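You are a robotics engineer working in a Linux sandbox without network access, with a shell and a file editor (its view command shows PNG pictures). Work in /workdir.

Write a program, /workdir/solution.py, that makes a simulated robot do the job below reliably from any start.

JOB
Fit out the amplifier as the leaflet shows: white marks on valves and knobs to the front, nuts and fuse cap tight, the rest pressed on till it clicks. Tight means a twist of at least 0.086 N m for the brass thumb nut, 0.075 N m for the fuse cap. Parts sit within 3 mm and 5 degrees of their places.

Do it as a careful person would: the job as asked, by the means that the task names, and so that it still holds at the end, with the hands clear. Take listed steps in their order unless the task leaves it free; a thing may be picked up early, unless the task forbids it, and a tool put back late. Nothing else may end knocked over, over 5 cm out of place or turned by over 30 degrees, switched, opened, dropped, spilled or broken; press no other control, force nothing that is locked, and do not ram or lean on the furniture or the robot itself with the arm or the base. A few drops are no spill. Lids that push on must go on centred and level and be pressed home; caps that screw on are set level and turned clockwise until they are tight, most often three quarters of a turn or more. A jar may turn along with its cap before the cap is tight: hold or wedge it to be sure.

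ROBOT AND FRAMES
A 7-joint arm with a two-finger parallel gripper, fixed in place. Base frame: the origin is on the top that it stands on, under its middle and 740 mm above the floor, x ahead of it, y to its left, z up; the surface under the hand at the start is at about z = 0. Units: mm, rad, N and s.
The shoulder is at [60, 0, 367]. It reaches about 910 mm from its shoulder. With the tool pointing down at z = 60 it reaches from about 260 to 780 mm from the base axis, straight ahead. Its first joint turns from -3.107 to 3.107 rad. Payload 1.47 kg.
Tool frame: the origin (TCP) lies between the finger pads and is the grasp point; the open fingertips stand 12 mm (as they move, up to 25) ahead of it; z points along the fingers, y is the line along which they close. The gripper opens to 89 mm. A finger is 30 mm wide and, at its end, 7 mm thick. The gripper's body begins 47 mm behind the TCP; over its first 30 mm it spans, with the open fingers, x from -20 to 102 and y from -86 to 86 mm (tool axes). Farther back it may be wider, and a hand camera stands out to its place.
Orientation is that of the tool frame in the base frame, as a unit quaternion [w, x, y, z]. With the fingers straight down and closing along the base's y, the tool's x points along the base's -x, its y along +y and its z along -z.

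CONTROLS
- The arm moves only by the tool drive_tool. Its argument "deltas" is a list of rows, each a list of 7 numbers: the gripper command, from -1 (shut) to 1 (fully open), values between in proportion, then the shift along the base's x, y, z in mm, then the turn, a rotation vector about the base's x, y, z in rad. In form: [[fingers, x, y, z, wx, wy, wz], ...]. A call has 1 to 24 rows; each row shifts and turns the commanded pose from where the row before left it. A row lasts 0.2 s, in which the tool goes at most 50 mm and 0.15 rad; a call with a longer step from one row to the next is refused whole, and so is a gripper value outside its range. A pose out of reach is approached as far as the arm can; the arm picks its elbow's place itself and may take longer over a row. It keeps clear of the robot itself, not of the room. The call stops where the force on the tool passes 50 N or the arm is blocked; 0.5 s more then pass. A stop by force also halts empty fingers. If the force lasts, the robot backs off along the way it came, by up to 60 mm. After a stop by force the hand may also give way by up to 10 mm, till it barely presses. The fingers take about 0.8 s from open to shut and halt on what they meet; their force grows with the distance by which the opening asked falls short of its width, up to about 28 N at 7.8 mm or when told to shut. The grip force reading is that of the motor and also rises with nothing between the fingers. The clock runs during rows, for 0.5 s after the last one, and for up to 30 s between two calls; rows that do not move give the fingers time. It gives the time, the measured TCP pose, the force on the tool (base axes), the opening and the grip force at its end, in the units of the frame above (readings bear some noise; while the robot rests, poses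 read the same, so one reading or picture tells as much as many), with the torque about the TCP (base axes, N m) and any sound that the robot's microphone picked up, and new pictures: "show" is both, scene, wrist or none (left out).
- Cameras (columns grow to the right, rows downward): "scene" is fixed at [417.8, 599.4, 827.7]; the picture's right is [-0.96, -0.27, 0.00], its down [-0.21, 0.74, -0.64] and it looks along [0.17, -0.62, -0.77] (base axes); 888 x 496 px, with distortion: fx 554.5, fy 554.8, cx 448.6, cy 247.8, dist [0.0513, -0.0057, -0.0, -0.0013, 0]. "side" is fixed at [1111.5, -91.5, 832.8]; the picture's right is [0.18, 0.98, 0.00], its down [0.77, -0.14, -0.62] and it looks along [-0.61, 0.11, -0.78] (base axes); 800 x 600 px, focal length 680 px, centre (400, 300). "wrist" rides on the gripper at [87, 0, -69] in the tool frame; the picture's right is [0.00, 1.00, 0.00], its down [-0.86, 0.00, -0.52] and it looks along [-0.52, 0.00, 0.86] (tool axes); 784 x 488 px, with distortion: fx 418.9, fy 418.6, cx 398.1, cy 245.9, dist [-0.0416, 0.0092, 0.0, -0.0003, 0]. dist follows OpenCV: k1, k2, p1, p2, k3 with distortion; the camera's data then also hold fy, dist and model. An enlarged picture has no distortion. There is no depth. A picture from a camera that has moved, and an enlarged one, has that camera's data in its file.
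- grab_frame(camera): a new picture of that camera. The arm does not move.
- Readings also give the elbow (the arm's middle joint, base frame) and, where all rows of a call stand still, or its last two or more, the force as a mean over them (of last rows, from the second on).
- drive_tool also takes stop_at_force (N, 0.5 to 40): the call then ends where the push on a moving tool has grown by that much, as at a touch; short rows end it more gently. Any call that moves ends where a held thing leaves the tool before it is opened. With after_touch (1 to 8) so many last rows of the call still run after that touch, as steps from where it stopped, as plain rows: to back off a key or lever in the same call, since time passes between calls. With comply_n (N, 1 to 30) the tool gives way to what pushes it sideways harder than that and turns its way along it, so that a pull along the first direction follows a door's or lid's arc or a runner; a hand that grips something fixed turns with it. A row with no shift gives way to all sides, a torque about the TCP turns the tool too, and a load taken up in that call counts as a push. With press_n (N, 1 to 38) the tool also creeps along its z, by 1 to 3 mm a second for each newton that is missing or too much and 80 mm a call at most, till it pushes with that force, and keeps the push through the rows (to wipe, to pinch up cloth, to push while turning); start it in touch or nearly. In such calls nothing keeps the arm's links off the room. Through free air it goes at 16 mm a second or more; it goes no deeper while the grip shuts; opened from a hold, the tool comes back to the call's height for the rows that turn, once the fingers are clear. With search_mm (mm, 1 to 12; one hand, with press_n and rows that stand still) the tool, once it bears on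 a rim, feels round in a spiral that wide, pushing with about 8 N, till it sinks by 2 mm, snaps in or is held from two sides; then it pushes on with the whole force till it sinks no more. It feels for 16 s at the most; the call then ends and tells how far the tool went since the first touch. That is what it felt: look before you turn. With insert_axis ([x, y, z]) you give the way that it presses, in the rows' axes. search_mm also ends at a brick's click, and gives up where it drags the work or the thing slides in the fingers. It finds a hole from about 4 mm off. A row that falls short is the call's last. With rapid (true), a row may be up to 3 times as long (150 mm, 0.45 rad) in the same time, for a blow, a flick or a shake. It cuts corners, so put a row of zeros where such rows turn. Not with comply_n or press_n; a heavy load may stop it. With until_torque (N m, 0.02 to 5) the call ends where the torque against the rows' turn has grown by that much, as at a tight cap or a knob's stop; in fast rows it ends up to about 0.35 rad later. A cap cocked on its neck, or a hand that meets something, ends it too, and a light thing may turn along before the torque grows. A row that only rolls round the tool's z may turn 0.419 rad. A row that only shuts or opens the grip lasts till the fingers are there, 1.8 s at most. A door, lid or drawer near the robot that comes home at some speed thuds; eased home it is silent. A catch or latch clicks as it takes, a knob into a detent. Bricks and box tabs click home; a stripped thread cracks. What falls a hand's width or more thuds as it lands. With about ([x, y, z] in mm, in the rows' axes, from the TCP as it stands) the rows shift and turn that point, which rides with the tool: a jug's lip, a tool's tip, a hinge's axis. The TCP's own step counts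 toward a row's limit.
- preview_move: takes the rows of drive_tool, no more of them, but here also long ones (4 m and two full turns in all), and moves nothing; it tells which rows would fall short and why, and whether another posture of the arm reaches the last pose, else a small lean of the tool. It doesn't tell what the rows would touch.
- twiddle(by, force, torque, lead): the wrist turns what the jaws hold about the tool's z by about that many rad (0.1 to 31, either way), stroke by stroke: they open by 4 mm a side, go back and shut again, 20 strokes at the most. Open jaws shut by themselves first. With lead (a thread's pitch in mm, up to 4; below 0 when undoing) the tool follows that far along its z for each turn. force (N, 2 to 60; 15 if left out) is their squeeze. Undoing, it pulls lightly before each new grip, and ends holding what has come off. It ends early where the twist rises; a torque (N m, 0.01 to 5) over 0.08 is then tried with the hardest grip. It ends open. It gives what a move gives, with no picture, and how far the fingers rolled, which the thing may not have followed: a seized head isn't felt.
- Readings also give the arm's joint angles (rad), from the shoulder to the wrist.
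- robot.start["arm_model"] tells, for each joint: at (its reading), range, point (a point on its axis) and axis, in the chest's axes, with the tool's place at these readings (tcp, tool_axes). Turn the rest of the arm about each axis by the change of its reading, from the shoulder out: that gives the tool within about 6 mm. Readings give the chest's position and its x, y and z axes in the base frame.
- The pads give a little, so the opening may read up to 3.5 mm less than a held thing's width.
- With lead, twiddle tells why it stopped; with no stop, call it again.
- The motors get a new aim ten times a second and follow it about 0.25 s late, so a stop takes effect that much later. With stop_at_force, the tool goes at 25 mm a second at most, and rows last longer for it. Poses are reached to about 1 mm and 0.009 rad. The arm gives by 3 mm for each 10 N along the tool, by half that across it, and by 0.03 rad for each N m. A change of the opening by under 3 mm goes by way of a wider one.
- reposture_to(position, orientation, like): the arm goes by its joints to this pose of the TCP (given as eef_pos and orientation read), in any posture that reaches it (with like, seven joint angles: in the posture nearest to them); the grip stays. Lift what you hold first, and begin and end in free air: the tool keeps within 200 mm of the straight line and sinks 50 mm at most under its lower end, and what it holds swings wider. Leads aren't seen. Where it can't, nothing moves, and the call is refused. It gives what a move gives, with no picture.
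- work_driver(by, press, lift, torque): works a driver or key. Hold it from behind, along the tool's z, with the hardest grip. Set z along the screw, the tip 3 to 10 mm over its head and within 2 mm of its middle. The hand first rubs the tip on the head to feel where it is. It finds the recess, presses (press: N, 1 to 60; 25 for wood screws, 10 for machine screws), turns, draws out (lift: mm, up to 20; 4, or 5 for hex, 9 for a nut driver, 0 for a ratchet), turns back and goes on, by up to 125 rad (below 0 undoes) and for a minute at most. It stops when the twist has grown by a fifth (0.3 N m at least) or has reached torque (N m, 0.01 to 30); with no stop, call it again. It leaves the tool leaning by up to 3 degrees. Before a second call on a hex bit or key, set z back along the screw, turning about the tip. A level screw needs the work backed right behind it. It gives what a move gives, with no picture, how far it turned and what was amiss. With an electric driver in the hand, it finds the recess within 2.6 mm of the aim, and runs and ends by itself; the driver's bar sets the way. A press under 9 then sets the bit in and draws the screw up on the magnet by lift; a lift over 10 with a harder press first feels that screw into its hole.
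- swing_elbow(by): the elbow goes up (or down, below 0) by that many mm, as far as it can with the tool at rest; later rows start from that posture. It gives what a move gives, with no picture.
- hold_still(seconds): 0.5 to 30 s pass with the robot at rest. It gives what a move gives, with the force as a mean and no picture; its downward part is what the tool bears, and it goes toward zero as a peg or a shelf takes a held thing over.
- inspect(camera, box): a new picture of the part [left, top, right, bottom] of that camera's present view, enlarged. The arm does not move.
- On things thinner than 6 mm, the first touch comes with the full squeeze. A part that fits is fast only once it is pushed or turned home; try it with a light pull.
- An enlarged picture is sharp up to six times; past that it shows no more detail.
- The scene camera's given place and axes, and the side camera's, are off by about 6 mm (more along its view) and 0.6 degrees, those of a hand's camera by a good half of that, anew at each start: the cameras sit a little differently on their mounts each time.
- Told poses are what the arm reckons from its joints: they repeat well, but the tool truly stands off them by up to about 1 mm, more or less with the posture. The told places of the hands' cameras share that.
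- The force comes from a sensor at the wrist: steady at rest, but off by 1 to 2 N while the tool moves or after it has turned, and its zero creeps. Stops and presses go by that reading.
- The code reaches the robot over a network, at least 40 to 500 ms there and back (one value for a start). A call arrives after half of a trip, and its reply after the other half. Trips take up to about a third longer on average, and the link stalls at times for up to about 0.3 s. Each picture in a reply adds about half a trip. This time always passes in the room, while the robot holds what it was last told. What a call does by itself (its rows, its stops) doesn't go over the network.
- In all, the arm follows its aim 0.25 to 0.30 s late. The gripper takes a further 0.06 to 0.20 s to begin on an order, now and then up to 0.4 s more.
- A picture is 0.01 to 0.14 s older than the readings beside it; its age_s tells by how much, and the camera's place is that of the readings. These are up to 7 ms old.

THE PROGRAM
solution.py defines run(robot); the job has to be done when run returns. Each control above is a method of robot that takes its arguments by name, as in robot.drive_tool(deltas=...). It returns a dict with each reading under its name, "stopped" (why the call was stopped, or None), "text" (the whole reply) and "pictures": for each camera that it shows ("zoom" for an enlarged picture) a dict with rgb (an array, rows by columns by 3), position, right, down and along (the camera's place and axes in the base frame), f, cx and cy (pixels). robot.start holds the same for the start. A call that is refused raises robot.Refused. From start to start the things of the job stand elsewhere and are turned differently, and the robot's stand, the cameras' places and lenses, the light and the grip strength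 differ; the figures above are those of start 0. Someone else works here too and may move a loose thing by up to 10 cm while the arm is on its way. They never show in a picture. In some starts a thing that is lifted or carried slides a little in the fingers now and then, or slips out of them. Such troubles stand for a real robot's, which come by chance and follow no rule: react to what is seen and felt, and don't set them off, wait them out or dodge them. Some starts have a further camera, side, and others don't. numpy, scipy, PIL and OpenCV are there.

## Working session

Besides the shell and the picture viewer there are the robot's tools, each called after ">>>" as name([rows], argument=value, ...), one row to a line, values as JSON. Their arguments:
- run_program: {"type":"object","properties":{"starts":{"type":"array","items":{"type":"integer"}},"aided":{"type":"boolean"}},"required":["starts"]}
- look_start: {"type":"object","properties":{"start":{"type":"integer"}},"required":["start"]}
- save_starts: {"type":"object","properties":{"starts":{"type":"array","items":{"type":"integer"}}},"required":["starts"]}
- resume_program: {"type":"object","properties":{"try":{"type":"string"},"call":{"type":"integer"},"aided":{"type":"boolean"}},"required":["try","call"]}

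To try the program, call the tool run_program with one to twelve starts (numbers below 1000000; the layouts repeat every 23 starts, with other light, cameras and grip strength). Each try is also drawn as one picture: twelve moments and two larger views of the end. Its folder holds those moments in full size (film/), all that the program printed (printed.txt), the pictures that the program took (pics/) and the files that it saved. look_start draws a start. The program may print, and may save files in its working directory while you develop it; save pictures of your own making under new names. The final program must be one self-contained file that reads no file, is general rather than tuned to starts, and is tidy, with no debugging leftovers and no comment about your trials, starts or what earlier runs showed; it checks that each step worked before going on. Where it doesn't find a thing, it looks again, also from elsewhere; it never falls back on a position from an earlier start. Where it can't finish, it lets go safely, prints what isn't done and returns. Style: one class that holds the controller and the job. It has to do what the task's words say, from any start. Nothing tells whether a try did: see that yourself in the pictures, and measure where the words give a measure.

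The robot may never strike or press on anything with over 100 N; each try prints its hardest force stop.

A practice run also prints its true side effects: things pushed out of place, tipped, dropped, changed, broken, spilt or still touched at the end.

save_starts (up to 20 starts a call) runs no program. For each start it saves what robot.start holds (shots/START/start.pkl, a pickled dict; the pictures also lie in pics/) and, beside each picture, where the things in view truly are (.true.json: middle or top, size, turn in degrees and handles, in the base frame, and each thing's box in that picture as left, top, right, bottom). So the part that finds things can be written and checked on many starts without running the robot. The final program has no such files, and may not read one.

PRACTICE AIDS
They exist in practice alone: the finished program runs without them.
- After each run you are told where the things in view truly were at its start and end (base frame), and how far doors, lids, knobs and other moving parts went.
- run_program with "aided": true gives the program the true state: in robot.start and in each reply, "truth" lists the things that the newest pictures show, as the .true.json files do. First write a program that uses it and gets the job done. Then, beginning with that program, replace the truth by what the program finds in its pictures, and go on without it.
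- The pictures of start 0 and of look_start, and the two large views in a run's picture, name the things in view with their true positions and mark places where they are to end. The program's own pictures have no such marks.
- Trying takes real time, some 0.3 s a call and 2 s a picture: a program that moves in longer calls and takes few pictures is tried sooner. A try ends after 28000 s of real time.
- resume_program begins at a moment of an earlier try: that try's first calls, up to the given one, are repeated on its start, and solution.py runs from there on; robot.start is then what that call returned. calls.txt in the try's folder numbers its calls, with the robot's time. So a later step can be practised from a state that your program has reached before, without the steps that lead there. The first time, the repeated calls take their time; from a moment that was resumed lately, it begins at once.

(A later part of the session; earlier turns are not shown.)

```bash
cd /workdir && sed -n 420,880p main.py
```

```text
def tint_match(kind, digested, origin, turn, shifts=np.zeros((1, 3))):
    """How well the picture's colours suit a part at origin plus each of shifts."""
    shares = []
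    for colour, *rim in kind.tints:
        points = outline(shape_of([rim]), digested.position, origin, turn)[0] + shifts[:, None]
        shares.append(np.nan_to_num(sample(digested.colours[colour], project(digested, points))))
    return np.prod([share.mean(axis=1) for share in shares], axis=0)


def likeness(kind, shape, digests, origin, turn, shifts=np.zeros((1, 3))):
    """Edges and colours together, as the best pictures have them; 0.5 and more is a find."""
    edges = [edge_match(shape, digested, origin, turn, shifts) for digested in digests]
    tints = [tint_match(kind, digested, origin, turn, shifts) for digested in digests]
    return np.sort(edges, axis=0)[-2:].mean(axis=0) * (0.5 + 0.5 * np.max(tints, axis=0))


def is_bare(kind, digests, origin, turn):
    """Whether the pictures show nothing of the part itself, as at an empty cup."""
    return all(edge_match(kind, digested, origin, turn)[0] < 0.14 for digested in digests)


def settle(kind, shape, view, origin, turn, density=1.5):
    """Shifts a shape over the bench onto the picture; returns its origin, turn and score."""
    digested = digest(view, origin, density)
    shifts = np.array(list(product(range(-5, 6), range(-5, 6), [0])))
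    scores = edge_match(shape, digested, origin, turn, shifts)
    origin, turn, _ = fit_pose(shape, [view], origin + shifts[scores.argmax()], turn,
                               [1.5, 1.5, 0, 0, 0, 0.05 * (kind is COVER)])
    return origin, turn, edge_match(shape, digested, origin, turn)[0]


def spot_parts(kind, views, digests, tiles, frame):
    """Parts of this kind that seem to stand on these tiles of the bench, with their scores."""
    shape = standing(kind)
    shifts = np.array(list(product(np.arange(-TILE, TILE + 1, 4) / 2, repeat=2)))
    shifts = np.c_[shifts, np.zeros(len(shifts))]
    turns = [frame * spin(angle) for angle in np.arange(0, np.pi if kind is COVER else 0.1, np.pi / 18)]
    for tile in tiles:
        tints = [tint_match(kind, each, tile, turns[0], shifts) for each in digests]
        near = shifts[np.max(tints, axis=0) > 0.5]
        if not len(near):
            continue
        scores = np.array([likeness(kind, shape, digests, tile, turn, near) for turn in turns])
        turn, shift = np.unravel_index(scores.argmax(), scores.shape)
        if scores.max() < 0.3:
            continue
        origin, turn, _ = fit_pose(shape, views, tile + near[shift], turns[turn],
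                                   [2, 2, 0, 0, 0, 0.1 * (kind is COVER)], reaches=(3, 2, 1.3))
        score = likeness(kind, shape, digests, origin, turn)[0]
        if is_bare(kind, digests, origin, turn):
            continue
        if kind is LARGE_VALVE and any(tint_match(SMALL_VALVE, each, origin, turn) > 0.6
                                       for each in digests):
            continue
        if kind in (LARGE_KNOB, SMALL_KNOB, FUSE_CAP):
            marks = [find_mark(kind, view, origin, turn) for view in views]
            angle, plain = sorted(marks, key=lambda mark: mark[1])[-2]
            if (plain > PLAIN_MARK) != (kind is not FUSE_CAP):
                continue
            turn = turn * spin(angle * (kind is not FUSE_CAP))
        yield Record(kind=kind, origin=origin, turn=turn, score=score, stands=True, mark_seen=False)


def find_mark(kind, view, origin, turn):
    """The turn about the part's axis that brings its white mark onto the picture's, and how
    plainly the mark shows."""
    angles = np.radians(np.arange(-180, 180, 1.0))
    stripe = np.linspace(*(kind.mark or ((0, -4, kind.height), (0, -9, kind.height))), 6)
    spins = turn.as_matrix() @ Rot.from_rotvec(np.outer(angles, UP)).as_matrix()
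    left, middle, right = (
        np.nan_to_num(sample(view.smooth, project(
            view, origin + (stripe + [x, 0, 0]) @ spins.transpose(0, 2, 1))).min(axis=2)).mean(axis=1)
        for x in (-2.6, 0, 2.6))
    contrast = (middle - np.maximum(left, right)) / (middle + 20)
    if kind.cup:
        contrast *= -spins[:, :, 1] @ unit((view.position - origin) * [1, 1, 0]) > 0.45
    best = angles[contrast.argmax()]
    weights = np.maximum(contrast - contrast.max() / 2, 0) * (np.abs(wrap(angles - best)) < 0.5)
    return best + weights @ wrap(angles - best) / (weights.sum() + 1e-9), contrast.max()


def hull_points(kind):
    """Points round a part's foot and top, in its own frame."""
    ring = level(np.arange(16) * np.pi / 8)
    foot = np.vstack([kind.radius * ring + np.sign(ring.round(3)) * [*kind.half, 0], [0, 0, 0]])
    return np.vstack([foot, foot + kind.height * UP])


def attitudes(kind, tilt):
    """The ways in which a part may lie at this tilt, close enough together for a search."""
    step = min(0.35, 9 / kind.height, 5 / max(1, *kind.half))
    count = 2 * np.pi / step * (1 if kind is COVER else np.sin(tilt))
    for yaw, roll in product(np.linspace(0, 2 * np.pi, max(1, int(count)), endpoint=False),
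                             (0, np.pi / 2) if kind is COVER else (0,)):
        yield Rot.from_euler("ZXZ", [yaw, tilt, roll])


def fit_fallen(kind, views, spots):
    """Poses of a part of this kind that suit the pictures, with its lowest point near one of spots."""
    shape, half, centre = joined(kind, kind.fallen), kind.height / 2 * UP, spots.mean(axis=0)
    coarse, fine = ([digest(view, centre, density) for view in views]
                    for density in (0.7 if kind.height > 40 else 1.0, 2))
    for tilt in TILTS:
        starts = []
        for turn in attitudes(kind, tilt):
            origin = -np.r_[turn.apply(half)[:2], turn.apply(hull_points(kind))[:, 2].min()]
            scores = sum(edge_match(shape, each, centre + origin, turn, spots - centre) for each in coarse)
            starts.append((scores.max(), origin + spots[scores.argmax()], turn))
        for _, origin, turn in sorted(starts, key=lambda start: -start[0])[:2]:
            for _ in range(2):
                origin, turn, _ = fit_pose(shape, views, origin, turn, [4, 4, 4, 0.15, 0.15, 0.15],
                                           reaches=(4, 3, 2, 1.5, 1, 0.6))
                score = np.mean([edge_match(shape, each, origin, turn) for each in fine])
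                yield Record(kind=kind, origin=origin, turn=turn, stands=False, mark_seen=False,
                             score=score + 0.015 * turn.apply(UP)[2])
                origin, turn = origin + turn.apply(2 * half), turn * FLIP


def middle_of(part):
    return part.origin + part.turn.apply(UP) * part.kind.height / 2


def silhouette(view, parts, margin):
    """Which pixels of the picture these parts cover, with a margin round them."""
    mask = np.zeros(view.rgb.shape[:2], np.uint8)
    for part in parts:
        points = hull_points(part.kind)
        points = part.origin + part.turn.apply(points + margin * unit(points - points.mean(axis=0)))
        cv2.fillConvexPoly(mask, cv2.convexHull(project(view, points).astype(np.int32)), 1)
    return mask > 0


def new_patches(kind, before, view, height, known):
    """Masks of the largest patches of the kind's colour that are new and outside the known mask."""
    pixels = np.dstack(np.meshgrid(*map(np.arange, view.rgb.shape[1::-1])))
    old = sample(before.smooth, project(before, on_plane(view, pixels, height)))
    low, high = (limit(np.nan_to_num(old, nan=far), np.ones((5, 5)))
                 for limit, far in ((cv2.erode, 0), (cv2.dilate, 255)))
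    new = ((view.smooth < 0.8 * low - 8) | (view.smooth > 1.15 * high + 8)).any(axis=2) & ~known
    new &= digest(view, view.position + 1000 * view.axes[2]).colours[kind.tints[0][0]] > 0
    scale = view.f / (view.position[2] - height)
    window = (int(scale * kind.height * 0.8) | 1,) * 2
    area = 2 * kind.height * (kind.radius + min(kind.half))
    for _ in range(3):
        _, _, _, peak = cv2.minMaxLoc(cv2.GaussianBlur(new.astype("f4"), window, 0))
        patch = new & (np.linalg.norm(pixels - peak, axis=2) < 0.7 * window[0])
        if min(250, area * (0.15 if kind.cup else 0.4)) < patch.sum() / scale ** 2 < 1.3 * area:
            yield patch
        new &= ~patch


@contextmanager
def supposing(part, origin, turn):
    """Takes a part to be at another place for a while."""
    before = part.origin, part.turn
    part.origin, part.turn = origin, turn
    yield
    part.origin, part.turn = before


def bulk(part):
    """A part as a row of obstacles."""
    kind, axis = part.kind, part.turn.apply(UP)
    half, along = kind.half, part.turn.apply([1, 0, 0])
    if abs(axis[2]) < 0.99:
        half, along = max(kind.half) + np.array([np.hypot(*axis[:2]) * kind.height / 2, 0]), axis
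    top = part.origin[2] + part.turn.apply(hull_points(kind))[:, 2].max()
    return (*middle_of(part)[:2], *half, kind.radius, top, np.arctan2(along[1], along[0]))


def sides_of(kind, turn):
    """The yaws and widths with which level fingers can close on a part, however it lies."""
    if kind is COVER:
        return [(np.arctan2(x, -y) + angle, width) for (x, y, z), width
                in zip(turn.as_matrix().T, (70, 54)) for angle in (0, np.pi) if abs(z) < 0.25]
    x, y, z = turn.apply(UP)
    angles = np.arange(0, 6.28, np.pi / 12 if abs(z) > 0.99 else np.pi)
    return [(np.arctan2(y, x) + angle, kind.width) for angle in angles]


def holds(kind, width, tilt):
    """Costs and offsets at which the pads hold a part that has this tilt in the tool frame."""
    axis, tip = tilt.apply(UP), fingertip(width) * UP
    grid = np.array(list(product(np.arange(kind.span[0] - 14, kind.span[1] + 14, 3), range(-24, 25))))
    offsets = tip - grid @ [axis, np.cross(axis, [0, 1, 0])]
    heights = np.arange(*kind.span, 0.5)
    x, _, z = (offsets[:, None] + np.outer(heights, axis) - tip).T
    inside = np.minimum(15 - np.abs(x), np.minimum(-z, z + 25))
    covered, depth = (inside > 0).sum(axis=0), inside.max(axis=0)
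    centre = heights @ (inside > 0) / np.maximum(covered, 1)
    cost = 40 / np.maximum(depth, 0.1) + 300 / (covered + 1) + 0.3 * np.abs(centre - kind.height / 2)
    sound = (covered > 6) & (offsets[:, 2] + tilt.apply(hull_points(kind))[:, 2].min() > -37)
    return cost[sound], offsets[sound]


def ways_to_lift(kind, origin, turn):
    """Ways to take a part, however it lies, and set it down upright or lying; the best first."""
    ways, lowest = [], turn.apply(hull_points(kind))[:, 2].min()
    for (yaw, width), lean, pitch in product(sides_of(kind, turn), WIDE_LEANS,
                                             (0, np.pi / 2, -np.pi / 2)):
        facing = downward(yaw, lean)
        tilt = facing.inv() * turn
        x, _, z = tilt.apply(UP)
        last_lean = wrap(pitch + np.arctan2(x, -z))
        if not WIDE_LEANS[0] - 0.01 < last_lean < WIDE_LEANS[-1] + 0.01:
            continue
        costs, offsets = holds(kind, width, tilt)
        tips = [[x, 0, fingertip(width)] for x in (-16, 16)]
        first, last = (np.min([tool.apply(tip - offsets)[:, 2] for tip in tips], axis=0)
                       for tool in (facing, downward(0, last_lean)))
        last -= (downward(0, last_lean) * tilt).apply(hull_points(kind))[:, 2].min()
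        cup = kind.cup.height if kind.cup and not pitch else 0
        drops = np.maximum(0, cup + 1.5 - last)
        costs += 6 * drops + 30 * (abs(lean) + abs(last_lean)) + 400 * bool(pitch)
        sound = np.flatnonzero((first > lowest + 1) & (drops < (cup - 6 if cup else 12)))
        sound = sound[costs[sound].argsort()]
        cells = np.round(facing.apply(offsets[sound]) / [9, 9, 3])
        ways += [Record(pose=(origin - facing.apply(offsets[i]), facing), offset=offsets[i], tilt=tilt,
                        width=width, opening=min(FULL_OPENING, max(width, 2 * kind.radius) + 10),
                        last_lean=last_lean, lying=bool(pitch), drop=drops[i], cost=costs[i])
                 for i in sound[np.unique(cells, axis=0, return_index=True)[1]]]
    return sorted(ways, key=lambda way: way.cost)


class Fitter:
    """The robot's controller and the job."""

    def __init__(self, robot):
        self.robot = robot
        self.reading = robot.start
        self.aim = self.pose()
        self.opening = FULL_OPENING
        self.sounds = []
        self.camera_error = np.zeros(6)
        self.mount = None
        self.origin, self.frame = None, None
        self.loose, self.fitted, self.cups = [], [], []
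        self.first_views = []
        self.missed = np.zeros(3)
        self.held, self.touched, self.fallen = None, False, []

    # Moving

    def pose(self):
        w, x, y, z = self.reading["orientation"]
        return np.array(self.reading["eef_pos"], float), Rot.from_quat([x, y, z, w])

    def note(self, reading):
        self.reading = reading
        for line in reading["text"].splitlines():
            if line.startswith("heard"):
                self.sounds.append(line)

    def drive(self, steps, **options):
        """Runs steps of a shift and a turn each; False if they were stopped."""
        grip = float(np.clip(2 * self.opening / FULL_OPENING - 1, -1, 1))
        rows = [[grip, *map(float, step)] for step in steps]
        for first in range(0, len(rows), 24):
            self.note(self.robot.drive_tool(deltas=rows[first:first + 24], show="none", **options))
            if self.reading["stopped"]:
                break
        if self.held and "left the tool" in self.reading["text"]:
            self.note(self.robot.drive_tool(deltas=[[grip, *STILL]] * 4, show="none"))
            self.reading["stopped"] = True
        if self.held and self.reading["opening"] < 2:
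            self.fallen.append(self.held.kind)
            self.held, self.aim = None, self.pose()
            raise RuntimeError(f"the {self.fallen[-1].name} slipped out of the fingers")
        return not self.reading["stopped"]

    def grip(self, opening):
        self.opening = opening
        self.drive([STILL])

    @staticmethod
    def path(start, goal, stride):
        """Poses from start to goal that turn the wrist the way that it can go."""
        yaw = (wrap(bearing(goal[0]) - bearing(start[0]))
               + wrist_angle(*goal) - wrist_angle(*start))
        rest = (spin(-yaw) * goal[1] * start[1].inv()).as_rotvec()
        count = int(np.ceil(max(np.linalg.norm(goal[0] - start[0]) / stride,
                                (abs(yaw) + np.linalg.norm(rest)) / 0.145, 1)))
        return [(start[0] + share * (goal[0] - start[0]),
                 spin(share * yaw) * Rot.from_rotvec(share * rest) * start[1])
                for share in np.linspace(0, 1, count + 1)]

    def follow(self, poses, **options):
        """Goes from the present aim through these poses; False if the tool did not get there."""
        steps = [[*(b[0] - a[0]), *(b[1] * a[1].inv()).as_rotvec()]
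                 for a, b in zip([self.aim] + poses, poses)]
        free = self.drive(steps, **options)
        self.aim, goal = self.pose(), poses[-1]
        if not free or np.linalg.norm(self.aim[0] - goal[0]) > 3:
            return False
        self.aim = (self.aim[0] + goal[0]) / 2, Rot.concatenate([self.aim[1], goal[1]]).mean()
        return True

    def move(self, point, turn=None, stride=30.0, **options):
        goal = np.array(point, float), self.aim[1] if turn is None else turn
        return self.follow(self.path(self.aim, goal, stride)[1:], **options)

    def rise(self, height, stride=30.0):
        return self.move(self.aim[0] + height * UP, stride=stride)

    def safe_heights(self, poses):
        """Heights at which the hand and its load pass over everything along these poses."""
        hand = hand_points(round(max(self.reading["opening"], self.opening)))
        obstacles, heights = self.obstacles(), []
        for point, turn in poses:
            body = point + turn.apply(hand)
            if self.held:
                load = self.held.offset + self.held.tilt.apply(hull_points(self.held.kind))
                body = np.vstack([body, point + turn.apply(load) - 8 * UP])
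            beside, above = self.gaps(body, obstacles)
            heights.append(point[2] + max(0, 15 - above[beside < 22].min()))
        heights = np.minimum(np.maximum.accumulate(heights),
                             np.maximum.accumulate(heights[::-1])[::-1])
        index = np.arange(len(poses))
        return (heights - 25 * np.abs(index[:, None] - index)).max(axis=1)

    def travel(self, point, turn):
        """Goes to a pose, over whatever stands in the way, with an eye on the elbow."""
        self.unwind()
        route = self.path(self.aim, (point, turn), 30)
        for _ in range(2):
            route = [(within_reach(np.r_[at[:2], height], facing), facing)
                     for (at, facing), height in zip(route, self.safe_heights(route))]
        crossing = [pose for leg in zip(route, route[1:]) for pose in self.path(*leg, 45)[1:]]
        wary = any(elbow_room(*pose) < 70 or pose[1].apply(UP)[2] > -0.8 for pose in route)
        rows, play = (5, 50) if wary else (24, 80)
        arrived = np.linalg.norm(route[0][0] - self.aim[0]) < 1 or self.move(*route[0])
        for first in range(0, len(crossing), rows):
            self.lift_elbow(play)
            arrived = arrived and self.follow(crossing[first:first + rows])
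        if wary:
            self.lift_elbow(play)
        if not (arrived and (np.linalg.norm(route[-1][0] - point) < 1 or self.move(point, turn, 20))):
            raise RuntimeError("the arm was held up on its way")

    def unwind(self):
        """Takes up the arm's plain posture again if its joints have drifted far from it."""
        if np.abs(self.reading["joint angles"][2:5:2]).max() > (2.0 if self.held else 1.4):
            self.clear_off(300)
            yaw = bearing(self.aim[0])
            self.reposture(SHOULDER + 450 * level(yaw) - 40 * UP, downward(yaw))

    def lift_elbow(self, play):
        """Brings the elbow back on top if it has drifted this far to one side."""
        across = level(bearing(SHOULDER + wrist_place(*self.pose())) + np.pi / 2)
        if abs((self.reading["elbow"] - SHOULDER) @ across) > play:
            self.note(self.robot.swing_elbow(by=200))
            self.aim = self.pose()

    def clear_off(self, height):
        """Rises over everything near by, and then to this height."""
        self.move(np.r_[self.aim[0][:2], self.safe_heights([self.aim])[0]], stride=10)
        if height > self.aim[0][2]:
            self.move(within_reach(np.r_[self.aim[0][:2], height], self.aim[1]))

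    def align(self, point, turn, lever=np.zeros(3)):
        """Corrects a pose until the point at lever on the tool stands true to it."""
        for _ in range(5):
            at, facing = self.pose()
            miss = point + turn.apply(lever) - at - facing.apply(lever)
            twist = (turn * facing.inv()).as_rotvec()
            if np.linalg.norm(miss[:2]) < 0.4 and abs(miss[2]) < 0.8 and np.linalg.norm(twist) < 0.012:
                break
            self.move(point, turn, 4)

    def reposture(self, point, turn):
        """Goes to a pose in free air, in the arm's plain posture if it can."""
        x, y, z, w = turn.as_quat()
        like = np.array(ELBOW_UP) + [bearing(point), 0, 0, 0, 0, 0, -wrist_angle(point, turn)]
        try:
            self.note(self.robot.reposture_to(position=list(map(float, point)), like=like.tolist(),
                                              orientation=[float(w), float(x), float(y), float(z)]))
            self.aim = self.pose()
        except self.robot.Refused:
            self.move(point, turn)

    # Looking

    def view_of(self, picture):
        """A picture with its camera, put right by what is known of the camera's mount."""
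        left, _, right = np.linalg.svd([picture["right"], picture["down"], picture["along"]])
        view = Record(rgb=picture["rgb"], f=picture["f"], told=(picture["position"], left @ right),
                      centre=np.array([picture["cx"], picture["cy"]]))
        view.light = cv2.GaussianBlur((view.rgb.astype("f4") / 255) ** 2.2, (0, 0), 1.0)
        view.smooth = 255 * view.light ** (1 / 2.2)
        return self.remount(view, self.camera_error)

    @staticmethod
    def remount(view, error):
        position, axes = view.told
        view.position = position + error[:3] @ axes
        view.axes = Rot.from_rotvec(error[3:]).as_matrix() @ axes
        return view

    def read_mount(self):
        """Notes where the wrist camera sits on the tool, and its lens."""
        view = self.view_of(self.robot.grab_frame(camera="wrist")["pictures"]["wrist"])
        point, turn = self.pose()
        self.mount = Record(position=turn.inv().apply(view.position - point), f=view.f,
                            axes=turn.inv().apply(view.axes), centre=view.centre,
                            size=np.array(view.rgb.shape[1::-1]))

    def vantage(self, target, yaw, lean, distance):
        """The tool's pose that has target in the middle of the wrist picture."""
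        turn = downward(yaw, lean)
        return target - turn.apply(self.mount.position + distance * self.mount.axes[2]), turn

    def look(self, points):
        """An enlarged wrist picture of the region round these points."""
        point, turn = self.pose()
        pixels = project(self.mount, turn.inv().apply(np.array(points) - point))
        low, high = pixels.min(axis=0) - 8, pixels.max(axis=0) + 8
        half = min(0.5, max(*((high - low) / self.mount.size / 2), 1 / 12)) * self.mount.size
        middle = np.clip((low + high) / 2, half, self.mount.size - half)
        box = [int(round(edge)) for edge in (*(middle - half), *(middle + half))]
        return self.view_of(self.robot.inspect(camera="wrist", box=box)["pictures"]["zoom"])

    # The chassis

    def on_chassis(self, *points):
        return self.origin + self.frame.apply(np.squeeze(points))

    def front(self):
        return self.frame.as_rotvec()[2] - np.pi / 2

    def likely_spots(self):
        """Where the fixed cameras show something large on a green mat, then the bench at large."""
        for name, picture in self.robot.start["pictures"].items():
            green = is_green(cv2.blur(picture["rgb"], (3, 3))).astype(np.uint8)
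            count, labels, stats, _ = cv2.connectedComponentsWithStats(green)
            if name == "wrist" or count < 2:
                continue
            areas = stats[1:, cv2.CC_STAT_AREA]
            mat = np.isin(labels, 1 + np.flatnonzero(areas > areas.max() / 6)).astype(np.uint8)
            hull = cv2.fillConvexPoly(0 * mat, cv2.convexHull(cv2.findNonZero(mat)), 1)
            middle = cv2.minMaxLoc(cv2.distanceTransform(hull & ~mat, cv2.DIST_L2, 5))[3]
            yield on_plane(self.view_of(picture), np.array(middle), PLATE_HEIGHT)
        for radius, angle in product((450, 650), (0, -0.5, 0.5, -1.0, 1.0)):
            yield radius * level(np.float64(angle))

    def spot_sockets(self, view, spot):
        """Sets the chassis frame from the row of four sockets, if the picture shows it."""
        match, points = socket_matches(view, spot, 0.0, 220, 0.5, np.radians([0, 11, 22, 34]))
        peaks = points[(match > 0.6) & (match == cv2.dilate(match, np.ones((41, 41))))]
        for left, right in product(peaks, peaks):
            length = np.linalg.norm(right - left)
            if abs(length / np.ptp(SOCKET_X) - 1) > 0.1:
                continue
            middle, frame = (left + right) / 2, spin(np.arctan2(*(right - left)[1::-1]))
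            row = middle + np.outer(SOCKET_X, right - left) / np.ptp(SOCKET_X)
            ahead, behind = (np.mean(sample(view.smooth, project(view, middle + frame.apply(
                list(product((-12, 0, 12), (y - 5, y + 5), [0]))))[None])) for y in (-45, 62))
            if behind < ahead and np.linalg.norm(row[:, None] - peaks, axis=2).min(axis=1).max() < 4:
                self.origin, self.frame = middle - SOCKET_TOP * UP, frame
                return True
        return False
```

```bash
cd /workdir && sed -n 880,1320p main.py
```

```text
        return False

    def find_chassis(self):
        point, _ = self.pose()
        self.move(within_reach(np.r_[point[:2], max(point[2], 350)], self.aim[1]))
        for spot in self.likely_spots():
            spot[2] = MAT_THICKNESS + PLATE_HEIGHT + SOCKET_TOP
            yaw = bearing(spot)
            point, turn = self.vantage(spot - 50 * level(yaw), yaw, 0.25, 370)
            self.reposture(within_reach(point, turn), turn)
            if self.spot_sockets(self.look(spot + 150 * level(np.arange(8) * np.pi / 4)), spot):
                return
        raise RuntimeError("the amplifier was not found")

    def sight_sockets(self, view):
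        """(view, place in the row, pixel) for each socket that the picture shows."""
        for x in SOCKET_X:
            match, points = socket_matches(view, self.on_chassis([x, 0, SOCKET_TOP]),
                                           self.front(), 27, 0.25)
            if match.max() > 0.72:
                peak = np.maximum(match - 0.9 * match.max(), 0)
                yield view, x, project(view, np.tensordot(peak, points, 2) / peak.sum())

    def adjust(self, sightings):
        """Solves for the chassis frame and the camera's mount; returns each sighting's misfit."""
        def misses(values):
            row = spin(values[9]) * self.frame
            gaps = [on_plane(self.remount(view, values[:6]), pixel, values[8] + SOCKET_TOP)
                    - values[6:9] - row.apply([x, 0, 0]) for view, x, pixel in sightings]
            return np.r_[np.array(gaps)[:, :2].ravel(), values[:3] * 0.05, values[3:6] * 30]

        fit = least_squares(misses, np.r_[self.camera_error, self.origin, 0], x_scale="jac",
                            loss="soft_l1", f_scale=0.3)
        self.camera_error, self.origin = fit.x[:6], fit.x[6:9]
        self.frame = spin(fit.x[9]) * self.frame
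        return np.linalg.norm(fit.fun[:-6].reshape(-1, 2), axis=1)

    def calibrate(self):
        """Looks at the sockets from several sides."""
        sightings = []
        row = [[x, y, SOCKET_TOP] for x in (-108, 108) for y in (-18, 18)]
        stations = [(0, -2.4, 0.1), (0, -1.6, 0.45), (-60, -0.8, 0.1), (-105, 0, 0),
                    (0, 0, 0.5), (105, 0, 0), (0, 0, -0.1), (-30, 1.3, 0.2)]
        for x, yaw, lean in stations:
            pose = self.vantage(self.on_chassis([x, 0, SOCKET_TOP]), self.front() + yaw, lean,
                                205 + 40 * lean)
            if reachable(*pose):
                self.travel(*pose)
                sightings += self.sight_sockets(self.look(self.on_chassis(*row)))
        if len(sightings) >= 10:
            sightings = [each for each, miss in zip(sightings, self.adjust(sightings)) if miss < 1]
        if len(sightings) < 10 or self.adjust(sightings).mean() > 0.8:
            raise RuntimeError("the amplifier could not be measured")

    # The loose parts

    def viewpoints(self, target, distance):
        """Poses that look down on target, the steepest first, each from a new place."""
        eyes = []
        for lean, aside in product((PLUMB_LEAN, 0.4, 0.25, 0.1, -0.05), (0, -100, 100)):
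            spot = target + aside * level(bearing(target) + np.pi / 2)
            yaw = bearing(spot)
            point, turn = self.vantage(spot - 55 * level(yaw), yaw, lean, distance)
            eye = point + turn.apply(self.mount.position)
            if reachable(point, turn) and all(np.linalg.norm(eye - other) > 80 for other in eyes):
                eyes.append(eye)
                yield point, turn

    def circle_round(self, target):
        """Goes to places close over target, each on another side of it."""
        eyes, obstacles = [], self.obstacles()
        for aside, lean, distance in product((0, 2.1, -2.1, 1.2, -1.2, 2.6, -2.6), (0.1, 0.4),
                                             (180, 220, 260)):
            pose = self.vantage(target, bearing(target) + aside, lean, distance)
            ray = pose[1].apply(self.mount.axes[2])
            if (reachable(*pose) and all(np.linalg.norm(ray - other) > 0.4 for other in eyes)
                    and self.clearance(pose, FULL_OPENING, obstacles) > 60):
                eyes.append(ray)
                self.opening = FULL_OPENING
                self.travel(*pose)
                yield

    def side_of(self, point):
        return np.sign((point - self.origin) @ self.frame.apply([1, 0, 0]))

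    def overlook(self, side, first):
        """Pictures of one side of the chassis, or of its middle, from three viewpoints."""
        middle = self.on_chassis([side * 260, -10, -PLATE_HEIGHT])
        corners = middle + self.frame.apply(list(product((-200, 200), (-170, 170), [0])))
        views = []
        self.opening = FULL_OPENING
        for pose in (list(self.viewpoints(middle, 380 if side else 420)) * 3)[first:first + 3]:
            self.travel(*pose)
            views.append(self.look(corners))
            if len(self.first_views) < 9:
                self.first_views.append(Record(pose=pose, middle=middle, corners=corners, view=views[-1]))
        return views, middle

    def scan(self, side, first):
        """What seems to stand on this side of the chassis."""
        views, middle = self.overlook(side, first)
        digests = [digest(view, middle) for view in views]
        steps = np.arange(-520, 521, TILE)
        tiles = np.array(list(product(steps, steps, [-PLATE_HEIGHT])))
        x, y, _ = self.frame.inv().apply(tiles).T
        beside = (side * x > -TILE / 2) & (side * x < 470) & (np.abs(y + 15) < 200)
        tiles = self.origin + tiles[beside & ((np.abs(x) > 115) | (np.abs(y - 8) > 80))]
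        return [part for kind in LEAFLET if self.count(kind, self.fitted) < len(kind.seats)
                for part in spot_parts(kind, views, digests, tiles, self.frame)]

    @staticmethod
    def count(kind, parts):
        return sum(part.kind is kind for part in parts)

    def lacks(self, kind):
        return self.count(kind, self.loose + self.fitted) < len(kind.seats)

    def accept(self, found):
        """Takes the likeliest of these finds for the loose parts."""
        self.loose = []
        for part in sorted(found, key=lambda part: -part.score):
            free = all(np.linalg.norm(part.origin - other.origin) > footprint(part.kind)
                       + footprint(other.kind) - 2 for other in self.loose)
            free &= all(cup is part.kind.cup or np.linalg.norm(part.origin - origin) > cup.radius
                        for origin, cup in self.cups)
            if free and self.lacks(part.kind) and (part.score > LIKELY or not part.stands):
                self.loose.append(part)
                self.note_cup(part)

    def note_cup(self, part):
        if part.kind.cup and part.stands:
            self.cups = [(origin, cup) for origin, cup in self.cups
                         if np.linalg.norm(origin - part.origin) > 15] + [(part.origin, part.kind.cup)]

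    def survey(self, sides, wanted):
        """Finds the loose parts; looks from elsewhere while any of the wanted kinds is missing."""
        found = [part for part in self.loose if self.side_of(part.origin) not in sides]
        for first in (0, 3, 6):
            for side in sides:
                found += self.scan(side, first)
            self.accept(part for part in found if first or np.linalg.norm(part.origin - self.missed) > 6)
            if self.touched:
                self.search(wanted[0])
            if not any(map(self.lacks, wanted)):
                return
            sides = (1, -1)

    def look_at(self, kind, origin, turn, margin=8, upto=np.inf):
        """An enlarged picture of a part, up to this height on it."""
        points = np.minimum(hull_points(kind), [np.inf, np.inf, upto])
        return self.look(origin + turn.apply(points + margin * unit(points - points.mean(axis=0))))

    def sight(self, part):
        """Puts a loose part's place right from close by."""
        kind = part.kind
        view = self.look_at(kind, part.origin, part.turn, 14)
        origin, turn, score = settle(kind, standing(kind), view, part.origin, part.turn)
        if score < 0.38 or is_bare(kind, [digest(view, origin)], origin, turn):
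            self.missed = part.origin
            raise RuntimeError(f"the {kind.name} is no longer where it was")
        part.origin, part.turn = origin, turn
        self.note_cup(part)
        if kind.mark:
            angle, plain = find_mark(kind, view, origin, turn)
            part.mark_seen |= plain > PLAIN_MARK
            part.turn = turn * spin(angle * (plain > PLAIN_MARK))
        if kind in self.fallen and not kind.cup:
            shape = joined(kind, kind.fallen)
            upended = settle(kind, shape, view, origin + kind.height * UP, turn * FLIP, 2.5)
            if upended[2] > settle(kind, shape, view, origin, turn, 2.5)[2] + 0.08:
                part.origin, part.turn, part.stands = *upended[:2], False

    def floor(self, points, without=None):
        """These points, brought down onto whatever is known to be under them."""
        obstacles = self.obstacles(without)
        beside, _ = self.gaps(points, obstacles)
        return np.c_[points[:, :2], np.where(beside <= 0, obstacles[:, 5], -np.inf).max(axis=1)]

    def resting_places(self, kind, point):
        """Where the lowest point of a part may be that has been seen near this point."""
        steps = np.arange(-1, 1.01, 0.1) * (12 + kind.height / 5)
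        floor = self.floor(point + np.array(list(product(steps, steps, [0]))))
        spots = np.vstack([floor + rise * UP for rise in range(-12, 19, 6)])
        return spots[spots[:, 2] > min(floor[:, 2].min(), self.origin[2]) - 1]

    def behind(self, view, patch, height):
        """The point, at this height over whatever is under it, that a patch of the picture shows."""
        pixel = np.argwhere(patch).mean(axis=0)[::-1]
        ray = np.array([on_plane(view, pixel, z) for z in self.origin[2] + np.arange(80, -70, -2)])
        return ray[np.argmax(ray[:, 2] < self.floor(ray)[:, 2] + height)]

    def identify(self, kind, point, view, patch):
        """How a part of this kind lies at the point that a patch of the picture shows, or None."""
        box = point + (24 + 0.55 * kind.height) * np.vstack([np.eye(3), -np.eye(3)])
        views = [self.look(box) for _ in islice(self.circle_round(point), 3)]
        parts = [part for part in fit_fallen(kind, views, self.resting_places(kind, point))
                 if part.score > 0.43 and silhouette(view, [part], 3)[patch].mean() > 0.55] if views else []
        for part in parts:
            hull = part.origin + part.turn.apply(hull_points(kind))
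            part.origin[2] += max(0, self.floor(hull)[:, 2].min() - hull[:, 2].min())
        return max(parts, key=lambda part: part.score, default=None)

    def search_seat(self, kind):
        """Looks whether a missing part has fallen onto its own seat."""
        seat = self.on_chassis([*kind.seats[self.count(kind, self.fitted)], kind.rest])
        matches = [self.seat_match(kind, seat, self.frame) for _ in islice(self.circle_round(seat), 2)]
        scores, heights = np.array(matches or [(0, 0)]).T
        if scores.min() > 0.42 and np.ptp(heights) < 4:
            self.loose.append(Record(kind=kind, origin=seat + max(0, heights.mean()) * UP, turn=self.frame,
                                     score=scores.mean(), stands=True, mark_seen=False))

    def search(self, kind):
        """Looks for a missing part wherever the bench has changed since the first look at it."""
        tried, here = [], self.aim[0]
        if kind in self.fallen and self.lacks(kind):
            self.search_seat(kind)
        for first in sorted(self.first_views, key=lambda each: np.linalg.norm(each.middle - here)):
            if not self.lacks(kind) or len(tried) > 7:
                return
            self.opening = FULL_OPENING
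            self.travel(*first.pose)
            view = self.look(first.corners)
            known = [part for part in self.loose + self.fitted
                     if part.kind is not COVER or kind.tints[0][0] == "black"]
            known += [Record(kind=cup, origin=origin, turn=self.frame) for origin, cup in self.cups]
            for patch in new_patches(kind, first.view, view, self.origin[2] - 30, silhouette(view, known, 6)):
                point = self.behind(view, patch, kind.radius + min(kind.half))
                on_bench = self.frame.inv().apply(point - self.origin)[1] < LEAFLET_FOOT
                if on_bench and self.lacks(kind) and all(np.linalg.norm(point - spot) > 12 for spot in tried):
                    tried.append(point)
                    self.loose += filter(None, [self.identify(kind, point, view, patch)])

    # Planning

    def obstacles(self, without=None):
        """Rows of x, y, half length, half width, corner radius, top and yaw, in the base frame."""
        yaw = self.frame.as_rotvec()[2]
        rows = [(*self.on_chassis([x, y, 0])[:2], *size, self.origin[2] + top, yaw)
                for x, y, *size, top in FIXTURES]
        rows += [(*origin[:2], 0, 0, cup.radius, origin[2] + cup.height, 0) for origin, cup in self.cups]
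        return np.array(rows + [bulk(part) for part in self.loose + self.fitted if part is not without])

    @staticmethod
    def gaps(points, obstacles):
        """How far each point is beside, and how far above, each obstacle."""
        x, y, length, width, radius, top, yaw = obstacles.T
        dx, dy, cos, sin = points[:, :1] - x, points[:, 1:2] - y, np.cos(yaw), np.sin(yaw)
        beside = np.hypot(np.maximum(np.abs(dx * cos + dy * sin) - length, 0),
                          np.maximum(np.abs(dy * cos - dx * sin) - width, 0)) - radius
        return beside, points[:, 2:] - top

    def clearance(self, pose, opening, obstacles):
        """The room round the hand; heights are known better, so they count threefold."""
        beside, above = self.gaps(pose[0] + pose[1].apply(hand_points(round(opening))), obstacles)
        return np.maximum(beside, 3 * above).min()

    def hindrance(self, pose, opening, obstacles, least=3.0):
        """What speaks against working at this pose and rising from it; 1000 or more rules it out."""
        raised = pose[0] + 100 * UP, pose[1]
        if not (reachable(*pose) and reachable(*raised)):
            return np.inf
        room = self.clearance(pose, opening, obstacles)
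        return (1000 * (room < least) + 100 * (room < 3) + 4 * max(0, 12 - room) + 0.1 * max(0, 30 - room)
                + 0.3 * max(0, 25 - min(spare_reach(*pose), spare_reach(*raised))))

    @staticmethod
    def grasp_pose(kind, origin, yaw, lean, width):
        """The tool's pose with the part's axis between the pads."""
        turn = downward(yaw, lean)
        across = np.clip(-20 * np.sin(lean), -9, 9)
        height = max(kind.tips, 3.2 + (16 - abs(across)) * abs(np.sin(lean)))
        return origin + height * UP - turn.apply([across, 0, fingertip(width)]), turn

    @staticmethod
    def in_hand(pose, origin, turn):
        """A part's offset and tilt in the frame of the tool at this pose."""
        return pose[1].inv().apply(origin - pose[0]), pose[1].inv() * turn

    @staticmethod
    def bringing(offset, tilt, origin, turn):
        """The tool's pose that brings a part, held like this, to origin and turn."""
        facing = turn * tilt.inv()
        return origin - facing.apply(offset), facing

    def best_seating(self, kind, offset, tilt, width, seat, obstacles, least=3.0):
        """The cost of the best way to set a part, held like this, on its seat, and its turn there."""
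        options = []
        liked = self.stroke_range(kind, seat)[1] if kind.thread else self.front()
        for angle in np.arange(0, 6.28, 7 if kind.mark else np.pi if kind is COVER else np.pi / 18):
            turn = self.frame * spin(angle)
            pose = self.bringing(offset, tilt, seat, turn)
            cost = (100 if kind.thread else 1) * abs(wrap(heading(pose[1]) - liked))
            options.append((cost + self.hindrance(pose, width + 8, obstacles, least), turn))
        return min(options, key=lambda option: option[0])

    def best_grasp(self, part, seat):
        """The way to take the part that suits both where it stands and its seat, or None."""
        if not part.stands:
            return None
        kind, obstacles = part.kind, self.obstacles(part)
        facing = part.turn.as_rotvec()[2] - np.pi / 2
        if kind is COVER:
            sides = [(facing + i * np.pi / 2, 54 if i % 2 else 70, 5 * (i % 2)) for i in range(4)]
        elif kind.mark:
            span = 0.9 if kind.cup else np.pi
            sides = [(facing + turn, kind.width, 8 * abs(turn))
                     for turn in np.arange(-span, span + 0.01, 0.15)]
        else:
            sides = [(self.front() + turn, kind.width, abs(turn))
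                     for turn in np.radians(np.arange(-180, 180, 10))]
        ways = []
        for (yaw, width, cost), lean in product(sides, LEANS):
            pose = self.grasp_pose(kind, part.origin, yaw, lean, width)
            opening = min(FULL_OPENING, max(width, 2 * kind.radius) + 12)
            cost += (300 if kind.thread else 90) * abs(lean) + self.hindrance(pose, opening, obstacles)
            ways.append(Record(pose=pose, yaw=yaw, lean=lean, width=width, opening=opening, cost=cost))
        ways.sort(key=lambda way: way.cost)
        best, seatings = None, {}
        for way in ways:
            if way.cost > 1000 or best and way.cost > best.cost:
                break
            key = way.lean, way.yaw if kind.mark or kind is COVER else None
            if key not in seatings:
                hold = self.in_hand(way.pose, part.origin, part.turn)
                seatings[key] = self.best_seating(kind, *hold, way.width, seat, obstacles)[0]
            way.cost += seatings[key]
            if way.cost < (best.cost if best else 1000):
                best = way
        return best

    def free_spots(self, obstacles):
        """Places on the mat that have room and lie away from its edges, each with its cost."""
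        places = np.array(list(product(range(-336, 337, 14), range(-100, 83, 14), [-PLATE_HEIGHT])))
        spots = self.on_chassis(*places)
        beside, above = self.gaps(spots, obstacles)
        costs = (0.5 * (60 - np.where(above < -1, beside + 0.3 * above, 60).min(axis=1))
                 + 0.1 * np.abs(places[:, 1] + 20) + 0.05 * np.abs(np.linalg.norm(spots[:, :2], axis=1) - 500))
        for _ in range(8):
            yield costs.min(), spots[costs.argmin()]
            costs[np.linalg.norm(spots - spots[costs.argmin()], axis=1) < 45] = 1000

    def empty_cups(self, kind, obstacles):
        return [(0, origin) for origin, cup in self.cups if cup == kind.cup
                and self.gaps(origin[None], obstacles[obstacles[:, 5] > origin[2] + cup.height + 1])[0].min() > 3]

    def best_setting(self, part, way, obstacles):
        """Where to set down a part that is taken in this way: the cost, its origin and its turn."""
        kind = part.kind
        spots = self.free_spots(obstacles) if way.lying or not kind.cup else self.empty_cups(kind, obstacles)
        laid = ways_to_lift(kind, np.zeros(3), downward(0, way.last_lean) * way.tilt) if way.lying else []
        rightings = {id(each.tilt): each for each in reversed(laid) if not each.lying}
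        best = np.inf, None, None
        for (cost, spot), yaw in product(spots, np.arange(0, 6.28, np.pi / 12)):
            facing = downward(yaw, way.last_lean)
            turn = facing * way.tilt
            hull = turn.apply(hull_points(kind))
            origin = spot - np.r_[turn.apply(UP)[:2] * kind.height / 2, hull[:, 2].min()]
            pose = origin + way.drop * UP - facing.apply(way.offset), facing
            if part.mark_seen or kind is COVER and not way.lying:
                cost += 10 * (turn * self.frame.inv()).magnitude()
            if cost < best[0]:
                cost += self.hindrance(pose, way.opening, obstacles)
            if cost < best[0] and not (kind.cup and not way.lying):
                beside, above = self.gaps(origin + hull, obstacles)
                cost += 1000 * (beside[above < -1].min() < 8)
            if cost < best[0] and way.lying:
                cost += min((each.cost + self.hindrance(self.bringing(each.offset, each.tilt, origin, turn),
                                                        each.opening, obstacles)
                             for each in rightings.values()), default=np.inf)
            best = min(best, (cost, origin, turn), key=lambda option: option[0])
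        return best

    def best_move(self, part):
        """The best way to bring a part to a free place, or None."""
        obstacles = self.obstacles(part)
        best, settings = None, {}
        for way in ways_to_lift(part.kind, part.origin, part.turn):
            bound = best.cost if best else 1000
            if way.cost > bound:
                break
            cost, way.opening = min((self.hindrance(way.pose, opening, obstacles, 0.5) + cost, opening)
                                    for opening, cost in ((way.opening, 0), (way.opening - 5, 40)))
            way.cost += cost
            if way.cost > bound or self.clearance(way.pose, way.width, obstacles) < 0.5:
                continue
            key = round(way.last_lean, 2), way.lying, way.width
            if settings.get(key, 0) + way.cost < bound:
                settings[key], way.origin, way.turn = self.best_setting(part, way, obstacles)
                way.cost += settings[key]
                best = way if way.cost < bound else best
        return best

    def best_push(self, part):
        """The pose and the stroke with which shut fingers push a fallen part along to more room."""
        obstacles, middle = self.obstacles(part), middle_of(part)
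        hull = part.origin + part.turn.apply(hull_points(part.kind))
        lengthwise = np.arctan2(*part.turn.apply(UP)[1::-1])
        for length, course in product((25, 50, 75, 100, 125), (lengthwise, lengthwise + np.pi)):
            ahead, strokes = level(course), np.outer(np.linspace(0, length, 6), level(course))
            beside, above = self.gaps(np.vstack(hull + strokes[:, None]), obstacles)
            if (beside[above < -4] < -3).any() or np.ptp(self.floor(middle + strokes, part)[:, 2]) > 1:
                continue
            behind = middle + (((hull - middle) @ ahead).min() - 20) * ahead
            behind[2] = max(hull[:, 2].min() + 1.5, middle[2] - 7)
            turns = [downward(course + i * np.pi / 2, lean) for i in range(4) for lean in (0, 0.3, -0.3)]
            poses = [(behind + aside * np.cross(UP, ahead) - fingertip(0) * turn.apply(UP), turn)
                     for turn, aside in product(turns, (0, 6, -6, 12, -12))]
            costs = [max(self.hindrance((point + stroke, turn), 0, obstacles, 0.5) for stroke in strokes)
                     for point, turn in poses]
            if min(costs) < 1000:
                with supposing(part, part.origin + strokes[-1], part.turn):
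                    if self.best_move(part):
                        return poses[np.argmin(costs)], strokes[-1] + 10 * ahead
        return None

    def frees(self, part, seat, other, way):
        """Whether moving the other part in this way brings the part nearer to being taken."""
        if other is part and not part.stands:
            return True
        with supposing(other, way.origin, way.turn):
            return not way.lying and (self.best_grasp(part, seat) or other is not part and self.best_move(part))

    # Taking

    def descend(self, pose, part):
        if not self.move(*pose, 5, stop_at_force=4) and self.aim[0][2] > pose[0][2] + 1.5:
            raise RuntimeError(f"the fingers met something on the way down to the {part.kind.name}")

    def shift(self, part, way):
        """Carries a part, however it lies, to the free place that way names."""
        point, facing = way.pose
        self.opening = way.opening
        self.travel(np.r_[point[:2], self.safe_heights([way.pose])[0]], facing)
        if part.stands:
            planned = part.origin
            with suppress(RuntimeError):
                self.sight(part)
            if not part.stands:
                return
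            point = point + part.origin - planned
        self.align(np.r_[point[:2], self.aim[0][2]], facing)
```

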